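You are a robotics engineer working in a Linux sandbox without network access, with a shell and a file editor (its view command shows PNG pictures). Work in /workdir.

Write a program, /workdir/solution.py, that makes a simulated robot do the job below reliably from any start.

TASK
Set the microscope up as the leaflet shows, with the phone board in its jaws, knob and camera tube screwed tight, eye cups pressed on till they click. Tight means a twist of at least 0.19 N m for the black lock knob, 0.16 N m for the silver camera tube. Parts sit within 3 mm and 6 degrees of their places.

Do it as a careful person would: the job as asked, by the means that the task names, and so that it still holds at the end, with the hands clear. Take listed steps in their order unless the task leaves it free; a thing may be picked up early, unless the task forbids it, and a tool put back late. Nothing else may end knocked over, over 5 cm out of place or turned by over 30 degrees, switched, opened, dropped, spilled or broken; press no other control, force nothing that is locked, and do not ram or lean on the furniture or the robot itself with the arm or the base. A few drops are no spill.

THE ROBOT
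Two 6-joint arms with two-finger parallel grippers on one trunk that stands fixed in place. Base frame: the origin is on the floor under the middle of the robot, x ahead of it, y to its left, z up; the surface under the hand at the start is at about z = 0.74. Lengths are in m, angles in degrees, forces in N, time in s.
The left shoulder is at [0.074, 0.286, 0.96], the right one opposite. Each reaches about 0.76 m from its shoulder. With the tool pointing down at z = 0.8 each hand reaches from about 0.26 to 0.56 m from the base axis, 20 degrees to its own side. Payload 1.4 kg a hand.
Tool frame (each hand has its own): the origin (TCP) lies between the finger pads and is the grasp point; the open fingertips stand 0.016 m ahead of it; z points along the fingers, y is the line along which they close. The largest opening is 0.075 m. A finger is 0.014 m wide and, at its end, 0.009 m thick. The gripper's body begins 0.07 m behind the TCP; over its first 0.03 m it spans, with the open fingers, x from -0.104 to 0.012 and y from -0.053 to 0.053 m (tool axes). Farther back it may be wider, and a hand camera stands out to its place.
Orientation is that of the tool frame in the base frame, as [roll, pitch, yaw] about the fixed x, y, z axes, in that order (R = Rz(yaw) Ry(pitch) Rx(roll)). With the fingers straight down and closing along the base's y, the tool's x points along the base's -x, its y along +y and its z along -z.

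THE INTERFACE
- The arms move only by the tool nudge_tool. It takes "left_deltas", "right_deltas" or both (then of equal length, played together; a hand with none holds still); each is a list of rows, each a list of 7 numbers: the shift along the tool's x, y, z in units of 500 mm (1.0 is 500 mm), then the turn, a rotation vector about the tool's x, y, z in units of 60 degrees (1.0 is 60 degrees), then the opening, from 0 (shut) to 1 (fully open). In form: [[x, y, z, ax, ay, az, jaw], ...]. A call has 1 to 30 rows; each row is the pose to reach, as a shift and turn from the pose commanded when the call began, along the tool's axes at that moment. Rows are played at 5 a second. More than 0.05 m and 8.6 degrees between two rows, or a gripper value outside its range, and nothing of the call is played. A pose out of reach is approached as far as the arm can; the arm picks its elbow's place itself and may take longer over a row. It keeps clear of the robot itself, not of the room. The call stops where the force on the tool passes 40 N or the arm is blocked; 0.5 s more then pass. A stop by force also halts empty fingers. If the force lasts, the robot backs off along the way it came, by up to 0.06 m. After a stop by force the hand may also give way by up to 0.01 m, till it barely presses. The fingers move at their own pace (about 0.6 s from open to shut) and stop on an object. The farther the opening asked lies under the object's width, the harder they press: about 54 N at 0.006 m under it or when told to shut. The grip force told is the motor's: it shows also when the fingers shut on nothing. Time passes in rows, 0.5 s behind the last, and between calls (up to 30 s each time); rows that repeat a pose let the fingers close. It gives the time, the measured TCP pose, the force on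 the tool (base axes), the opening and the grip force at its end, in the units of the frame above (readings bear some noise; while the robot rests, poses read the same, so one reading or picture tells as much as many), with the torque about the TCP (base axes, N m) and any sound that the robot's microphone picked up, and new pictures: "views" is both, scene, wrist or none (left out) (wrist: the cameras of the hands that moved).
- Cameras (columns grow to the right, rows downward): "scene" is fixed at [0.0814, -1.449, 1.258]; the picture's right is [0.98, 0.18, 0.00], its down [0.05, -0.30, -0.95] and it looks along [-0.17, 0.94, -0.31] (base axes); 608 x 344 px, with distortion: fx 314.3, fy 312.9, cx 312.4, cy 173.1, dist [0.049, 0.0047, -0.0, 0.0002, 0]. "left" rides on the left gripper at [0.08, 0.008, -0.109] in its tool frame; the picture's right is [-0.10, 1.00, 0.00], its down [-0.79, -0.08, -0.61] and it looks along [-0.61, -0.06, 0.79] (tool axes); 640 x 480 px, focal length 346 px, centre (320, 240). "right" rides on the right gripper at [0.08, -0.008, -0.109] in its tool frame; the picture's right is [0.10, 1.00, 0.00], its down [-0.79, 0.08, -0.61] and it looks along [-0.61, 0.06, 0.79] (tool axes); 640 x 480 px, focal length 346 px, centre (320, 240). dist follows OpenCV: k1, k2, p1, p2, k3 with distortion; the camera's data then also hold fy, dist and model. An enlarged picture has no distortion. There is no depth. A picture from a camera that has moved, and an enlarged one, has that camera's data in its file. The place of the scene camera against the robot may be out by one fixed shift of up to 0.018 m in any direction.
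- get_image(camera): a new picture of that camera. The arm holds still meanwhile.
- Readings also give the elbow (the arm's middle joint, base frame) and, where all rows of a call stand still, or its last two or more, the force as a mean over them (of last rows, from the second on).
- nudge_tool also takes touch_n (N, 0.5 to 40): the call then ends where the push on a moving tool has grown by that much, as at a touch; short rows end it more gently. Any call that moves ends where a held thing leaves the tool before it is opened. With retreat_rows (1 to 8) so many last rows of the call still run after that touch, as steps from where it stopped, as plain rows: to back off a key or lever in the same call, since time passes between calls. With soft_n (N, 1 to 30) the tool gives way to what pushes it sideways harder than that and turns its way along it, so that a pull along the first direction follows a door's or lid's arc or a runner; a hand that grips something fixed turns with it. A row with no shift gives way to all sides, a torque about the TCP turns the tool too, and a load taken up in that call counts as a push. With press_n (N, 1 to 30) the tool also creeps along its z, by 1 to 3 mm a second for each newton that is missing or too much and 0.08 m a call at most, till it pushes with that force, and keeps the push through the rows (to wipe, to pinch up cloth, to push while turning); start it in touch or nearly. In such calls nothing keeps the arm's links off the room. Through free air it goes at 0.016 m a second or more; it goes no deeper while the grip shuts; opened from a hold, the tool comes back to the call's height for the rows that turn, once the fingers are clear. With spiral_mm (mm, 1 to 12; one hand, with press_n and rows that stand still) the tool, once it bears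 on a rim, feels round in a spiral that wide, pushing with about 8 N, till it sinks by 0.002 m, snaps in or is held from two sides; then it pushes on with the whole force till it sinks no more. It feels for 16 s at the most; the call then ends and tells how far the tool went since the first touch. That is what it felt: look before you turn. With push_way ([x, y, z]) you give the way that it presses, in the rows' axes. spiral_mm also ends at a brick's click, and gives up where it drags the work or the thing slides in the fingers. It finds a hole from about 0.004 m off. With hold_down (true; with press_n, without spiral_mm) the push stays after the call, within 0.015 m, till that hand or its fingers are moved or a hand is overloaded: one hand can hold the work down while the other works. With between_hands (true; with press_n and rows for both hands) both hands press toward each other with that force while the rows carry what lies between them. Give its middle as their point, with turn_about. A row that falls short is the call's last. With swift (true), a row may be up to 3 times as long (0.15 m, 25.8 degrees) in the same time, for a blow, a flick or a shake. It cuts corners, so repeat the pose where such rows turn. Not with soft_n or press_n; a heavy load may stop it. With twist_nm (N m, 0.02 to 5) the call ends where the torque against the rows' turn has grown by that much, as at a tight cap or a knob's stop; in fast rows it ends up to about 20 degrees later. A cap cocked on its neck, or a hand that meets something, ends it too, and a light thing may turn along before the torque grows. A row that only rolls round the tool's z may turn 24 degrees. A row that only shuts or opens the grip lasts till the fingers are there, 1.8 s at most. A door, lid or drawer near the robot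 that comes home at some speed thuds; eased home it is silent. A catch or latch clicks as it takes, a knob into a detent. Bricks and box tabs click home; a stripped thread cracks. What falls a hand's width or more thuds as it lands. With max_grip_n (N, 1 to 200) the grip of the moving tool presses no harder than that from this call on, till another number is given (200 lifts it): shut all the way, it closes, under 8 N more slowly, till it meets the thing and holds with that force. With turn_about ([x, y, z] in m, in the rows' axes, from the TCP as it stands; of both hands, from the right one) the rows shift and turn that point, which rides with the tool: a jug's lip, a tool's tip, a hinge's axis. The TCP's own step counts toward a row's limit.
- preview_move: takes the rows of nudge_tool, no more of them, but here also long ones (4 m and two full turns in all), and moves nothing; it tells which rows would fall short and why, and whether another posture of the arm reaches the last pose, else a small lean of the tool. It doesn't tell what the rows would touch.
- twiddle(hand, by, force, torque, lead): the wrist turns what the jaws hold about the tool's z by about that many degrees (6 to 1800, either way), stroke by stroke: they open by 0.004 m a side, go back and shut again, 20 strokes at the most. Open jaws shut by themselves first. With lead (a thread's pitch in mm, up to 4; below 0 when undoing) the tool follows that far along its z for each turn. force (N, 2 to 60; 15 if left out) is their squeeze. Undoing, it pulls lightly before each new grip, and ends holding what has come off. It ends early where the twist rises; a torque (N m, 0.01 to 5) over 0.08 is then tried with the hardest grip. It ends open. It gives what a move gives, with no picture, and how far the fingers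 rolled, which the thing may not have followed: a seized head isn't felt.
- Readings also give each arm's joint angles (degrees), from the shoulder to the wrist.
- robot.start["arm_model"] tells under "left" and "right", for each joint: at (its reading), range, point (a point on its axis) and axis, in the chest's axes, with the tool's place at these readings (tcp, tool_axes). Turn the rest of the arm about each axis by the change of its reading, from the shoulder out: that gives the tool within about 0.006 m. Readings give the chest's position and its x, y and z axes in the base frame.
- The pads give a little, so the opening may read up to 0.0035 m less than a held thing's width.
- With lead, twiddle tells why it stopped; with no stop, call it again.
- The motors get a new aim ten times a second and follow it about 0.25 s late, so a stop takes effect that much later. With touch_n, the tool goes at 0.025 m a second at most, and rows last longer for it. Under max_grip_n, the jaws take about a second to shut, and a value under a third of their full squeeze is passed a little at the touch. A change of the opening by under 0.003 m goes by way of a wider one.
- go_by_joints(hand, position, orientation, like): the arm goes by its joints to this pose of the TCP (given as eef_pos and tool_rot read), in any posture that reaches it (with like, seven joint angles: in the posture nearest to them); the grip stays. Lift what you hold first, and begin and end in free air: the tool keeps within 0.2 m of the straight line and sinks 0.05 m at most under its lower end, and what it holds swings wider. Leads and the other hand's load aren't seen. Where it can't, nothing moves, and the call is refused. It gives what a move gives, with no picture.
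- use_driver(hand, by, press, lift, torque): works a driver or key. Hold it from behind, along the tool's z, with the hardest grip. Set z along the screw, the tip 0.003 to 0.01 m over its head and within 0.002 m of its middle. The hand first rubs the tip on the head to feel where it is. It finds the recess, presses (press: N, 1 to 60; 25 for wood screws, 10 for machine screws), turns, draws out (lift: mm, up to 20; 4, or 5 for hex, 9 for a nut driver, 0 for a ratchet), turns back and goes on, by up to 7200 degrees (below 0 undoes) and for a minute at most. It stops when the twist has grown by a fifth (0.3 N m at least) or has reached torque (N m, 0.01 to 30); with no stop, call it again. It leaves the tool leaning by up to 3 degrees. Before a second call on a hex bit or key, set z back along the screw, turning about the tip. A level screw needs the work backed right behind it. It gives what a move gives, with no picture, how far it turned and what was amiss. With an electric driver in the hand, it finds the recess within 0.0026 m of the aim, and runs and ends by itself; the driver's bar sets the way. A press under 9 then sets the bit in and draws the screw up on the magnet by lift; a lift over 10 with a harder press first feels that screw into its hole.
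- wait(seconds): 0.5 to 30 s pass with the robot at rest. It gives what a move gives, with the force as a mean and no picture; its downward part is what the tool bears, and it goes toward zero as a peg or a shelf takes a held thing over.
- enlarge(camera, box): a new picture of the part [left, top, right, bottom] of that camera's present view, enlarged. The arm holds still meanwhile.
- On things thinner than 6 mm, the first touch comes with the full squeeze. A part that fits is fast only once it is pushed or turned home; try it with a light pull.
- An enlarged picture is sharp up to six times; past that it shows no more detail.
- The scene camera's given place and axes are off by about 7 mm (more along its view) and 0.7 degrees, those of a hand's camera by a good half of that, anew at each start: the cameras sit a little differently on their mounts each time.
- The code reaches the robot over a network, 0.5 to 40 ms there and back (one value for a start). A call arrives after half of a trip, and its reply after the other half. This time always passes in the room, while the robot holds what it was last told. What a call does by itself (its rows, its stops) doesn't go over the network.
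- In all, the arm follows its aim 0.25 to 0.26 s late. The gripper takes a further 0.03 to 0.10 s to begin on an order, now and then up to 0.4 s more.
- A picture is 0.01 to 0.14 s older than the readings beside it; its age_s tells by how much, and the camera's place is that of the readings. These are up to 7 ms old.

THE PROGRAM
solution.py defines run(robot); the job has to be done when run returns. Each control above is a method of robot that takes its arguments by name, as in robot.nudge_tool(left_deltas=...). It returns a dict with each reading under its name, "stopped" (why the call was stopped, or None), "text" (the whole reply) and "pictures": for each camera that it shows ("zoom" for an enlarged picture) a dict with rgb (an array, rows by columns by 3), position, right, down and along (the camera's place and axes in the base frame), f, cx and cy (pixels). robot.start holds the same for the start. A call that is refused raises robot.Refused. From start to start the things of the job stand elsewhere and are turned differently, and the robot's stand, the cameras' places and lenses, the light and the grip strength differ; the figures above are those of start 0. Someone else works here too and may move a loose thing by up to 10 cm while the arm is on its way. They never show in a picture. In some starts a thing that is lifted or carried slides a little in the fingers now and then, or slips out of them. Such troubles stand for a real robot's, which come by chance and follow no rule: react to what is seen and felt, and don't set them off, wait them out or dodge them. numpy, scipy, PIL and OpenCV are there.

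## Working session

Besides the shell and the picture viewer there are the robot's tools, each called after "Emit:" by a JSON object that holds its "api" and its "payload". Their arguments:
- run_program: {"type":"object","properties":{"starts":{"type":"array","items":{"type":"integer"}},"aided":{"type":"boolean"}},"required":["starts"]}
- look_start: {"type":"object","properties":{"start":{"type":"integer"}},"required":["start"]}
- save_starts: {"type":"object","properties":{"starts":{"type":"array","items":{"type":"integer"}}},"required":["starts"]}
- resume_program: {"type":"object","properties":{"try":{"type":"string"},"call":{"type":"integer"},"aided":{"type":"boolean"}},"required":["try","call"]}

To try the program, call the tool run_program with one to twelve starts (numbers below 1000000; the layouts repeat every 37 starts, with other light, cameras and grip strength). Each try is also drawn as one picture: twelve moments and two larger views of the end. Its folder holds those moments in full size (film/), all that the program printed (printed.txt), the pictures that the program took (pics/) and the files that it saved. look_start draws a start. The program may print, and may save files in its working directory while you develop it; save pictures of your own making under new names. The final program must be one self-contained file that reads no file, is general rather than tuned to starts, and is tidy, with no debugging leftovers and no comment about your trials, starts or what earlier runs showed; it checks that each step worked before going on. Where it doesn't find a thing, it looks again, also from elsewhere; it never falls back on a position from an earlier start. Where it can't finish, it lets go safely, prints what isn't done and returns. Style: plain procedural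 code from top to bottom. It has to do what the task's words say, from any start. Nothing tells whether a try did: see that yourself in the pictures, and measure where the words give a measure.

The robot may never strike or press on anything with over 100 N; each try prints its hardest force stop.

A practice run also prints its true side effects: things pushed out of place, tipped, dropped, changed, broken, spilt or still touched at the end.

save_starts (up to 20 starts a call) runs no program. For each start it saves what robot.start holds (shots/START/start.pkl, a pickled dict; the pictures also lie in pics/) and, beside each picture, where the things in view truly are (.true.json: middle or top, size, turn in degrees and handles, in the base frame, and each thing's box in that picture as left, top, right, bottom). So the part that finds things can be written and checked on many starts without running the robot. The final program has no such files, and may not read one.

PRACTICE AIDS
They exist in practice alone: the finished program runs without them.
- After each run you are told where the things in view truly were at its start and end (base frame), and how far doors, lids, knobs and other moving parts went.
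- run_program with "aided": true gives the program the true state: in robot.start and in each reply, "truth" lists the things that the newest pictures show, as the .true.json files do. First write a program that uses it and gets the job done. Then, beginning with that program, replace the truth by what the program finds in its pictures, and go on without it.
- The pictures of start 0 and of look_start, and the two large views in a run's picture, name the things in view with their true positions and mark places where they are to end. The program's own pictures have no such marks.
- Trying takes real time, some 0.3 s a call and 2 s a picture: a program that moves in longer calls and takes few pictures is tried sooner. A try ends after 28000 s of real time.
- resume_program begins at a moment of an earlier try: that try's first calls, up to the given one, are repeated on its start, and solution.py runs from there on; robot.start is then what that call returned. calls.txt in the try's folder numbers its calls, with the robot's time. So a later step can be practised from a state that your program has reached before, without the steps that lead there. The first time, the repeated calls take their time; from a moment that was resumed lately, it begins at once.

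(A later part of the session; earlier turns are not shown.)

```bash
cd /workdir && ls && wc -l src/*.py dev/*.py && cat solution.py && cat src/10_math.py src/20_mesh.py src/30_parts.py src/35_kinds.py
```

```text
dev
pics
runs
shots
solution.py
src
start0
tmp
   162 src/10_math.py
   111 src/20_mesh.py
   118 src/30_parts.py
    92 src/35_kinds.py
   218 src/40_fit.py
   228 src/50_world.py
   292 src/60_search.py
   309 src/70_plan.py
   183 src/80_move.py
   299 src/85_work.py
    51 src/90_run.py
    27 dev/c1.py
    30 dev/c2.py
    15 dev/c3.py
    13 dev/c4.py
    90 dev/harness.py
    66 dev/k.py
    30 dev/kin0.py
    27 dev/lay.py
    68 dev/lib.py
    32 dev/m1.py
    78 dev/m2.py
    71 dev/m3.py
    46 dev/meas.py
    16 dev/mock.py
    23 dev/sheet.py
    28 dev/show.py
    56 dev/survey0.py
  2779 total
import sys; sys.path.insert(0,'/workdir/dev')
import harness
def run(robot): harness.main(robot,last=7)
import functools

import cv2
import numpy as np
from scipy.spatial import ConvexHull
from scipy.spatial.transform import Rotation

# ----------------------------------------------------------------------------------------------
# Poses (4 x 4 matrices, metres) and the arms' kinematics (degrees)
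# ----------------------------------------------------------------------------------------------

MM = 0.001
TABLE = 0.74
UP = np.array([0.0, 0.0, 1.0])
HANDS = ("left", "right")
SIDE = {"left": 1, "right": -1}
JOINT_LOW = np.array([-100.0, -88.0, 26.0, -88.0, 20.0, -118.0])
JOINT_HIGH = np.array([100.0, 118.0, 175.0, 88.0, 160.0, 118.0])
UPPER_ARM, FOREARM, WRIST_LINK = 0.264, np.array([0.245, 0.0, 0.06]), 0.074
WRIST_TO_TCP = np.array([0.1663, 0.0, -0.044])


def norm(v):
    return np.sqrt(np.einsum("...i,...i", v, v))


def unit(v):
    v = np.asarray(v, float)
    return v / np.maximum(norm(v), 1e-12)[..., None]


def pose(rotation=None, place=(0, 0, 0)):
    place = np.asarray(place, float)
    m = np.zeros(np.broadcast_shapes(place.shape[:-1], np.shape(rotation)[:-2]) + (4, 4))
    m[..., :3, :3] = np.eye(3) if rotation is None else rotation
    m[..., :3, 3] = place
    m[..., 3, 3] = 1
    return m


def shift(x=0.0, y=0.0, z=0.0):
    return pose(None, np.stack(np.broadcast_arrays(x, y, z), -1))


def mm(x=0.0, y=0.0, z=0.0):
    return shift(x * MM, y * MM, z * MM)


def crosser(v):
    return np.array([[0, -v[2], v[1]], [v[2], 0, -v[0]], [-v[1], v[0], 0]])


def turn(axis, degrees):
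    k = crosser(np.eye(3)["xyz".index(axis)] if isinstance(axis, str) else unit(axis))
    a = np.radians(degrees)[..., None, None]
    return pose(np.eye(3) + np.sin(a) * k + (1 - np.cos(a)) * (k @ k))


def inverse(m):
    back = np.swapaxes(m[..., :3, :3], -1, -2)
    return pose(back, -(back @ m[..., :3, 3:])[..., 0])


def apply(m, points):
    """Points as one pose, or each of many poses, carries them."""
    place = m[..., :3, 3]
    return np.asarray(points, float) @ np.swapaxes(m[..., :3, :3], -1, -2) + \
        (place[..., None, :] if np.ndim(points) > 1 else place)


def from_twist(twist):
    return pose(cv2.Rodrigues(np.array(twist[3:], float))[0], twist[:3])


def to_twist(m):
    return np.r_[m[:3, 3], Rotation.from_matrix(m[:3, :3]).as_rotvec()]


def adjoint(m):
    """Turns a small motion in the axes of a pose into the same motion in the axes around it."""
    a = np.zeros((6, 6))
    a[:3, :3] = a[3:, 3:] = m[:3, :3]
    a[:3, 3:] = crosser(m[:3, 3]) @ m[:3, :3]
    return a


def angle_of(m):
    return np.degrees(np.arccos(np.clip((m[..., 0, 0] + m[..., 1, 1] + m[..., 2, 2] - 1) / 2, -1, 1)))


def angle_between(a, b):
    return np.degrees(np.arccos(np.clip((unit(a) * unit(b)).sum(-1), -1, 1)))


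def heading(m):
    return np.degrees(np.arctan2(m[1, 0], m[0, 0]))


def shoulder_of(hand):
    return shift(0.06, 0.3 * SIDE[hand], 0.96)


def link_frames(hand, q):
    """The frames of the six links and of the tool, for one or many sets of joint angles."""
    s, q = SIDE[hand], np.moveaxis(np.asarray(q, float), -1, 0)
    steps = (shoulder_of(hand) @ turn("z", -s * q[0]),
             shift(0.02) @ turn("y", q[1]),
             shift(z=UPPER_ARM) @ turn("y", q[2] - 90),
             shift(*FOREARM) @ turn("y", q[3]),
             shift(WRIST_LINK) @ turn("z", s * (q[4] - 90)),
             turn("x", -s * q[5]),
             shift(*WRIST_TO_TCP) @ turn("y", 90))
    frames = [steps[0]]
    for step in steps[1:]:
        frames.append(frames[-1] @ step)
    return frames


def forward(hand, q):
    return link_frames(hand, q)[-1]


def joint_motions(hand, q):
    """The motion that a radian of each joint gives, as columns in the base frame, and the links' frames."""
    s, f = SIDE[hand], np.array(link_frames(hand, q))
    axes = np.array([-s * f[0, :3, 2], f[1, :3, 1], f[2, :3, 1], f[3, :3, 1], s * f[4, :3, 2], -s * f[5, :3, 0]])
    return np.c_[np.cross(f[:6, :3, 3], axes), axes].T, f


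def weight_torques(hand, q, load=0.0):
    """The torques (N m) that the arm's own weight and a load (kg) in the hand put on the joints."""
    motions, f = joint_motions(hand, q)
    masses = ((1, 1.4, f[1:3, :3, 3].mean(0)), (2, 1.0, f[2:4, :3, 3].mean(0)), (3, 0.5, f[4, :3, 3]),
              (5, 0.9, apply(f[6], [-0.04, 0, -0.1])), (5, load, f[6, :3, 3]))
    return sum((np.arange(6) <= last) * (np.r_[-UP, np.cross(at, -UP)] @ motions) * 9.81 * kg for last, kg, at in masses)


def joints_for(hand, tools):
    """Joint angles for one or many tool poses; a pose out of reach gives a straight elbow."""
    s = SIDE[hand]
    rot = tools[..., :3, :3]
    wrist = tools[..., :3, 3] + rot @ [WRIST_TO_TCP[2], 0, -WRIST_TO_TCP[0]] - shoulder_of(hand)[:3, 3]
    swing = np.arctan2(wrist[..., 1], wrist[..., 0])
    cos, sin = np.cos(swing)[..., None], np.sin(swing)[..., None]
    out = cos * rot[..., 0, :] + sin * rot[..., 1, :]
    across = cos * rot[..., 1, :] - sin * rot[..., 0, :]
    yaw = np.arcsin(np.clip(across[..., 2], -1, 1))
    pitch = (np.arctan2(-rot[..., 2, 2], out[..., 2]) + np.pi / 2) % (2 * np.pi) - np.pi / 2
    roll = np.arctan2(across[..., 0], across[..., 1])
    r = np.hypot(wrist[..., 0], wrist[..., 1]) - 0.02 - WRIST_LINK * np.cos(pitch)
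    h = wrist[..., 2] + WRIST_LINK * np.sin(pitch)
    d, a, b = np.maximum(np.hypot(r, h), 1e-3), UPPER_ARM, norm(FOREARM)
    bend = np.arccos(np.clip((d * d - a * a - b * b) / (2 * a * b), -1, 1))
    shoulder = np.arctan2(r, h) - np.arccos(np.clip((a * a + d * d - b * b) / (2 * a * d), -1, 1))
    elbow = bend + np.arctan2(FOREARM[2], FOREARM[0])
    return np.degrees(np.stack([-s * swing, shoulder, elbow, pitch - shoulder - elbow + np.pi / 2,
                                np.pi / 2 + s * yaw, -s * roll], -1))


def slack_of(q):
    """How many degrees joint angles keep from the arm's limits and from its stretched postures."""
    return np.minimum(q - JOINT_LOW, JOINT_HIGH - q).min(-1)


# ----------------------------------------------------------------------------------------------
# Shapes: every thing is a few lofts of quadrilaterals, given in millimetres
# ----------------------------------------------------------------------------------------------

COLOURS = {
    "table": (200, 200, 196), "white": (195, 195, 188), "silver": (155, 155, 153), "steel": (110, 110, 107),
    "black": (30, 30, 31), "rubber": (52, 54, 55), "foam": (72, 73, 76), "hand": (42, 42, 42),
    "hole": (85, 85, 82), "blue": (45, 68, 113), "yellow": (168, 130, 14), "red": (135, 42, 38),
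    "brown": (131, 66, 37), "green": (38, 76, 46), "beige": (138, 135, 105), "print": (60, 68, 98),
    "card": (140, 112, 75), "slate": (62, 68, 73),
}
PAINT = {name: index for index, name in enumerate(COLOURS)}
PALETTE = np.array(list(COLOURS.values()), float)


def loft(rings, paints, at=None, solid=None):
    """A skin through rings of points. The rings run anticlockwise and follow the outline upward outside."""
    rings = np.array(rings, float) * MM
    at = np.eye(4) if at is None else at
    paints = [paints] * (len(rings) - 1) if isinstance(paints, str) else paints
    return {"rings": apply(at, rings), "paints": [PAINT[p] for p in paints], "solid": solid and (at, *solid)}


def lathe(outline, paints, at=None, sides=28):
    """A round piece from its outline of (radius, height)."""
    a = np.arange(sides) * 2 * np.pi / sides
    rings = [np.c_[r * np.cos(a), r * np.sin(a), np.full(sides, z)] for r, z in outline]
    r, z = np.array(outline, float).T * MM
    return loft(rings, paints, at, ("round", np.array([r.max(), r.max()]), z.min(), z.max()))


def prism(outline, paints, at=None, corner=0.0, steps=4):
    """A square-cut piece from its outline of (half width, half depth, height), with rounded corners if asked."""
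    widest = max(o[0] for o in outline)
    rings = []
    for hx, hy, z in outline:
        r = max(corner - (widest - hx), 0.0)
        ring = []
        for k, (sx, sy) in enumerate(((1, 1), (-1, 1), (-1, -1), (1, -1))):
            for a in np.radians(90 * k + np.linspace(0, 90, steps + 1 if corner else 1)):
                ring.append((sx * (hx - r) + r * np.cos(a), sy * (hy - r) + r * np.sin(a), z))
        rings.append(ring)
    hx, hy, z = np.array(outline, float).T * MM
    return loft(rings, paints, at, ("square", np.array([hx.max(), hy.max()]), z.min(), z.max()))


def block(hx, hy, low, high, paint, at=None, bevel=0.0, corner=0.0, steps=4):
    side = [(hx, hy, low), (hx, hy, high)]
    if bevel:
        side = [(hx - bevel, hy - bevel, low), (hx, hy, low + bevel), (hx, hy, high - bevel),
                (hx - bevel, hy - bevel, high)]
    return prism([(0, 0, low)] + side + [(0, 0, high)], paint, at, corner, steps)


def drum(r, low, high, paint, at=None, bevel=0.0, sides=28):
    side = [(r - bevel, low), (r, low + bevel), (r, high - bevel), (r - bevel, high)] if bevel else [(r, low), (r, high)]
    return lathe([(0, low)] + side + [(0, high)], paint, at, sides)


def collar(hx, hy, wall, low, high, lead, deep, paint, at=None):
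    """A square socket whose mouth widens by lead over the last deep millimetres."""
    ix, iy = hx - wall, hy - wall
    return prism([(ix, iy, low), (hx, hy, low), (hx, hy, high), (ix + lead, iy + lead, high),
                  (ix, iy, high - deep), (ix, iy, low)], paint, at)


def patch(hx, hy, z, paint, at=None, sides=0):
    """A flat mark, or the mouth of a hole, on a face."""
    flat = lathe([(hx, z + 0.02), (0, z + 0.02)], paint, at, sides) if sides else \
        prism([(hx, hy, z + 0.02), (0, 0, z + 0.02)], paint, at)
    return dict(flat, solid=None)


def build(pieces):
    """Faces, edges, surface points and plain solids of a thing."""
    points, faces, paints, edges, sides = [], [], [], [], []
    for piece in pieces:
        count, n = piece["rings"].shape[:2]
        first_point, first_face = sum(map(len, points)), sum(map(len, faces))
        points.append(piece["rings"].reshape(-1, 3))
        here = first_point + np.arange(count * n).reshape(count, n)
        ahead = np.roll(here, -1, 1)
        band = first_face + np.arange((count - 1) * n).reshape(count - 1, n)
        faces.append(np.stack([here[:-1], ahead[:-1], ahead[1:], here[1:]], -1).reshape(-1, 4))
        paints.append(np.repeat(piece["paints"], n))
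        closed = np.allclose(piece["rings"][0], piece["rings"][-1])
        none = np.full((1, n), -1)
        below, above = np.vstack([band[-1:] if closed else none, band]), np.vstack([band, none])
        last = count - closed
        edges += [np.stack([here, ahead], -1)[:last].reshape(-1, 2), np.stack([here[:-1], here[1:]], -1).reshape(-1, 2)]
        sides += [np.stack([below, above], -1)[:last].reshape(-1, 2), np.stack([np.roll(band, 1, 1), band], -1).reshape(-1, 2)]
    points, faces, paints, edges, sides = map(np.concatenate, (points, faces, paints, edges, sides))
    corners = points[faces]
    normals = np.cross(corners[:, 2] - corners[:, 0], corners[:, 3] - corners[:, 1])
    areas, normals = norm(normals) / 2, unit(normals)
    rim = sides.min(1) < 0
    sides[rim] = sides[rim].max(1)[:, None]
    bend = (normals[sides[:, 0]] * normals[sides[:, 1]]).sum(1)
    sharp = rim | (bend < np.cos(np.radians(25))) | (paints[sides[:, 0]] != paints[sides[:, 1]])
    keep = (norm(points[edges[:, 0]] - points[edges[:, 1]]) > 1e-6) & (sharp | (bend < 0.9999))
    low, high = points.min(0), points.max(0)
    rng = np.random.default_rng(0)
    picked = rng.choice(len(faces), 400, p=areas / areas.sum())
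    s, t = rng.random((2, 400, 1))
    c = corners[picked]
    skin = (c[:, 0] * (1 - s) + c[:, 1] * s) * (1 - t) + (c[:, 3] * (1 - s) + c[:, 2] * s) * t
    return {"points": points, "faces": faces, "normals": normals, "paints": paints, "edges": edges[keep],
            "sides": sides[keep], "sharp": sharp[keep], "middle": (low + high) / 2, "radius": norm(high - low) / 2,
            "skin": skin, "skin_faces": picked, "solids": [p["solid"] for p in pieces if p["solid"]]}


FINGER = ((-64, -75, 20), (-45.8, -57.5, 19.7), (-10.1, -29.4, 6.6), (4.4, -17.5, 4.6), (16.3, -4.4, 2.7))
LAMP_HEAD = mm(0, -29.2, 67.2) @ turn("x", 127.5)
BODY_HEAD = mm(0, -41.2, 117.7) @ turn("x", 25)


def extrude(profile, low, high, paint, at):
    """A profile in x and z, drawn out along y."""
    middle = np.mean(profile, 0)
    rings = [[(*middle, -high)] * len(profile), [(*p, -high) for p in profile],
             [(*p, -low) for p in profile], [(*middle, -low)] * len(profile)]
    return loft(rings, paint, at @ turn("x", 90))


def base_pieces():
    pieces = [block(95, 103.5, 0, 20, "blue", bevel=1.8, corner=14),
              collar(23.1, 20.1, 7.7, 20, 66, 2.5, 2.3, "blue", mm(0, 71.5))]
    for s in (1, -1):
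        pieces.append(collar(10.6, 10.6, 4.2, 20, 38, 1.9, 2.2, "black", mm(s * 72, 33.5)))
        for t in (1, -1):
            pieces.append(block(1.85, 5, 20, 24.2, "black", mm(s * 57.45, -33.5 + t * 23.6)))
            pieces.append(block(6.85, 1.85, 20, 24.2, "black", mm(s * 52.45, -33.5 + t * 30.45)))
    return pieces


def plate_pieces():
    return [block(55, 28, 0, 10, "white", corner=2.5, steps=2)] + [patch(4.3, 4.3, 10, "hole", mm(x)) for x in (42, -42)]


def jaw_pieces():
    stop = [(18.5, 18), (23, 18), (23, 23.3), (20.9, 23.3), (18.5, 21)]
    return [block(4, 4, 0, 9.8, "silver", mm(-2.6), bevel=0.8), block(10, 23, 9, 18, "brown"),
            dict(extrude([(-10, 18), (4, 18), (4, 23.4), (0.5, 27), (-10, 27)], -23, 23, "brown", mm()),
                 solid=block(7, 23, 18, 27, "brown", mm(-3))["solid"]),
            extrude(stop, -10, -4, "brown", turn("z", 90)), extrude(stop, 4, 10, "brown", turn("z", -90))]


def board_pieces():
    return [block(34.5, 18, 0, 1, "green", corner=1.2, steps=1), block(14.8, 17.2, 1, 4, "beige", mm(-7)),
            block(7, 10, 1, 3, "black", mm(19, 4))]


def lamp_pieces():
    return [block(6, 6, 0, 18, "silver", bevel=1), block(9, 9, 17, 45.2, "black", bevel=1.4, corner=1.41, steps=1),
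            drum(3.5, 45, 66.5, "silver", sides=8), drum(3.5, 0, 18, "silver", mm(z=66.5) @ turn("x", 53), sides=8),
            lathe([(0, -19.7), (5, -19.7), (8, -14.7), (8, 0), (0, 0)], "black", LAMP_HEAD, 20)]


def column_pieces():
    return [prism([(0, 0, 0), (12.7, 9.7, 0), (15, 12, 2.3), (15, 12, 143.8), (12.7, 9.7, 146), (0, 0, 146)], "silver"),
            drum(4, 146, 153, "steel", sides=16)]


def sleeve_pieces():
    return [collar(23, 20, 7.5, 0, 48, 2.4, 2.2, "black")]


def arm_pieces():
    ring = [(27.5, 0), (35, 0), (35, 19.7), (30.5, 19.7), (27.5, 16.7), (27.5, 0)]
    pieces = [collar(23.1, 20.1, 7.7, 0, 50, 2.5, 2.3, "blue"), lathe(ring, "blue", mm(0, -105), 36),
              block(15, 27, 0, 18.6, "blue", mm(0, -47))]
    for s in (1, -1):
        pieces.append(drum(15.6, 23, 37.2, "black", mm(z=28) @ turn("y", 90 * s), bevel=1, sides=20))
        pieces.append(block(2.6, 5, 18.6, 29.5, "blue", mm(s * 11.2, -58)))
    return pieces


def knob_pieces():
    return [drum(18.3, 0, 19, "black", bevel=1.6)]


def body_pieces():
    head = BODY_HEAD
    pieces = [drum(27, 0, 40, "black", bevel=1.5, sides=36),
              block(28, 37, 39, 89, "yellow", mm(0, 3), bevel=4.6, corner=10.3),
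              block(8, 8, 44.8, 53, "yellow", mm(0, 44)), block(46, 15.8, -40.7, -23.5, "yellow", head, corner=15.2),
              drum(12.3, 89, 95.5, "yellow", mm(0, 20)), drum(12.3, 95.5, 97.5, "silver", mm(0, 20)),
              patch(9, 9, 97.5, "black", mm(0, 20), sides=24)]
    for s in (1, -1):
        pieces.append(lathe([(12, -23.5), (15.1, -23.5), (15.1, 0), (13.7, 0), (12, -2), (12, -23.5)],
                            ["steel"] * 4 + ["black"], head @ mm(s * 30)))
        pieces.append(patch(4, 22.2, 28, "blue", mm(0, 3.5, 61.1) @ turn("y", 90 * s)))
    return pieces


def tube_pieces():
    return [lathe([(11.9, 0), (16.9, 0), (16.9, 34), (13.7, 34), (11.9, 31.8), (11.9, 0)], "silver")]


def camera_pieces():
    return [drum(11.5, 0, 21, "silver", bevel=1.5), drum(21, 20, 56, "red", bevel=2.5), patch(14, 14, 56, "black", sides=28)]


def eyepiece_pieces():
    barrel = [(0, 22), (15, 22), (15, 29.3), (15, 32.7), (15, 45.5), (12, 45.5), (12, 50.7), (10.7, 52), (0, 52)]
    return [drum(11.5, 0, 23, "silver", bevel=2), lathe(barrel, ["black"] * 2 + ["white"] + ["black"] * 5)]


def cup_pieces():
    return [lathe([(12.3, 0), (17, 0), (17, 15), (14.8, 15), (12.3, 12.5), (12.3, 0)], "rubber")]


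def finger_pieces(width):
    """The two fingers at this opening, in the tool's frame."""
    pieces = []
    for s in (1, -1):
        rings = []
        for z, back, thick in FINGER:
            inner = width / MM / 2 + 0.0377 * (12.5 - z)
            ring = [(6.2, inner + thick, z), (back, inner + thick, z), (back, inner, z), (6.2, inner, z)]
            rings.append([(x, s * y, z) for x, y, z in ring[::s]])
        pieces.append(loft([[np.mean(rings[0], 0)] * 4] + rings + [[np.mean(rings[-1], 0)] * 4], "hand"))
    return pieces


def palm_pieces():
    return [block(58, 60, -100, -60, "hand", mm(-46)), drum(32, -200, -100, "hand", mm(-44), sides=8)]


# The tray's holes: the kinds that can stand in each, its place, its half sizes and how high such a thing's foot is.
TRAY_HOLES = [(("column",), (0, 85), (15.4, 12.4), 5)] + [(("lamp",), (x, 85), (6.4, 6.4), 5) for x in (-80, 80)] + \
    [(("eyepiece", "camera"), (x, 0), (11.9, 0), 5) for x in (-80, 0, 80)] + \
    [(("jaw",), (x, -80), (4.3, 4.3), 12) for x in (-45, 45)]
STAND_HEIGHT = 12


def tray_pieces():
    return [block(110, 115, 0, 21, "foam")] + \
        [patch(*half, 21, "black", mm(*at), sides=0 if half[1] else 16) for _, at, half, _ in TRAY_HOLES]


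def leaflet_pieces():
    sheet = turn("x", 60) @ mm(z=-4)
    return [block(210, 148.5, 0, 4, "white", sheet @ mm(0, 148.5)), patch(32, 35, 4, "print", sheet @ mm(137.5, 47))] + \
        [patch(31, 0, 4, "print", sheet @ mm(*at) @ np.diag([1, 0.55, 1, 1]), sides=4) for at in ((2, 30), (-159, 215))]


def carton_pieces():
    return [block(150, 90, 0, 170, "card"), patch(125, 55, 90, "white", mm(8, 0, 85) @ turn("x", 90))]


def box_pieces():
    return [block(55, 65, 0, 70, "slate", bevel=2, corner=5, steps=2), block(42, 30, 70, 71, "white", mm(0, -60))]


def stand_pieces():
    return [block(41, 24, 0, 4, "silver"), block(25, 7, 4, STAND_HEIGHT, "silver")]


# For each kind: its pieces, into how many turns about its own z it looks the same, and its mass in kg.
ROUND = 24
KINDS = {
    "base": (base_pieces, 1, 1.5), "tray": (tray_pieces, 1, 0), "leaflet": (leaflet_pieces, 1, 0),
    "carton": (carton_pieces, 1, 0), "box": (box_pieces, 1, 0), "stand": (stand_pieces, 2, 0),
    "plate": (plate_pieces, 2, 0.07), "jaw": (jaw_pieces, 1, 0.02), "board": (board_pieces, 1, 0.01),
    "lamp": (lamp_pieces, 1, 0.04), "column": (column_pieces, 2, 0.15), "sleeve": (sleeve_pieces, 2, 0.05),
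    "arm": (arm_pieces, 1, 0.15), "knob": (knob_pieces, ROUND, 0.03), "body": (body_pieces, 1, 0.3),
    "tube": (tube_pieces, ROUND, 0.03), "camera": (camera_pieces, ROUND, 0.06),
    "eyepiece": (eyepiece_pieces, ROUND, 0.04), "cup": (cup_pieces, ROUND, 0.01),
}
BYSTANDERS = ("leaflet", "carton", "box")
LANDMARKS = set(KINDS) - {"stand", *BYSTANDERS}
TOP_HEAVY = ("jaw", "lamp")
PAIRS = ("jaw", "lamp", "eyepiece", "cup")


@functools.cache
def shape_of(kind):
    return build(KINDS[kind][0]())


@functools.cache
def fingers_at(tenths):
    return build(finger_pieces(tenths * MM / 10))


@functools.cache
def palm_shape():
    return build(palm_pieces())


def likenesses(kind):
    """The turns about its own z that leave a thing looking the same."""
    return turn("z", np.arange(KINDS[kind][1]) * 360 / KINDS[kind][1])


@functools.cache
def rest_poses(kind, firmness=0):
    """The ways in which a thing can lie on a flat surface and stand a tip by so many degrees, upright first."""
    shape = shape_of(kind)
    corners = shape["points"][shape["faces"]]
    triangles = np.concatenate([corners[:, [0, 1, 2]], corners[:, [0, 2, 3]]])
    centre = np.average(triangles.sum(1) / 4, 0, np.linalg.det(triangles))
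    planes = np.unique(ConvexHull(shape["points"]).equations.round(5), axis=0)
    heights = -planes[:, :3] @ centre - planes[:, 3]
    downs, rests = [], []
    for k in np.argsort(planes[:, 2] + heights * 1e-3):
        down = unit(planes[k, :3])
        others = planes[angle_between(planes[:, :3], down) > 0.5]
        slants = np.sin(np.radians(angle_between(others[:, :3], down)))
        margin = (-(others[:, :3] @ (centre + down * heights[k]) + others[:, 3]) / np.maximum(slants, 1e-6)).min()
        steady = margin > heights[k] * np.tan(np.radians(firmness)) - 1e-5
        if steady and all(angle_between(likenesses(kind)[:, :3, :3] @ down, old).min() > 12 for old in downs):
            downs.append(down)
            axis = np.cross(down, -UP)
            lying = turn(axis if norm(axis) > 1e-4 else "x", angle_between(down, -UP))
            middle = apply(lying, shape["middle"])
            rests.append(shift(-middle[0], -middle[1], -apply(lying, shape["points"])[:, 2].min()) @ lying)
    return rests
```

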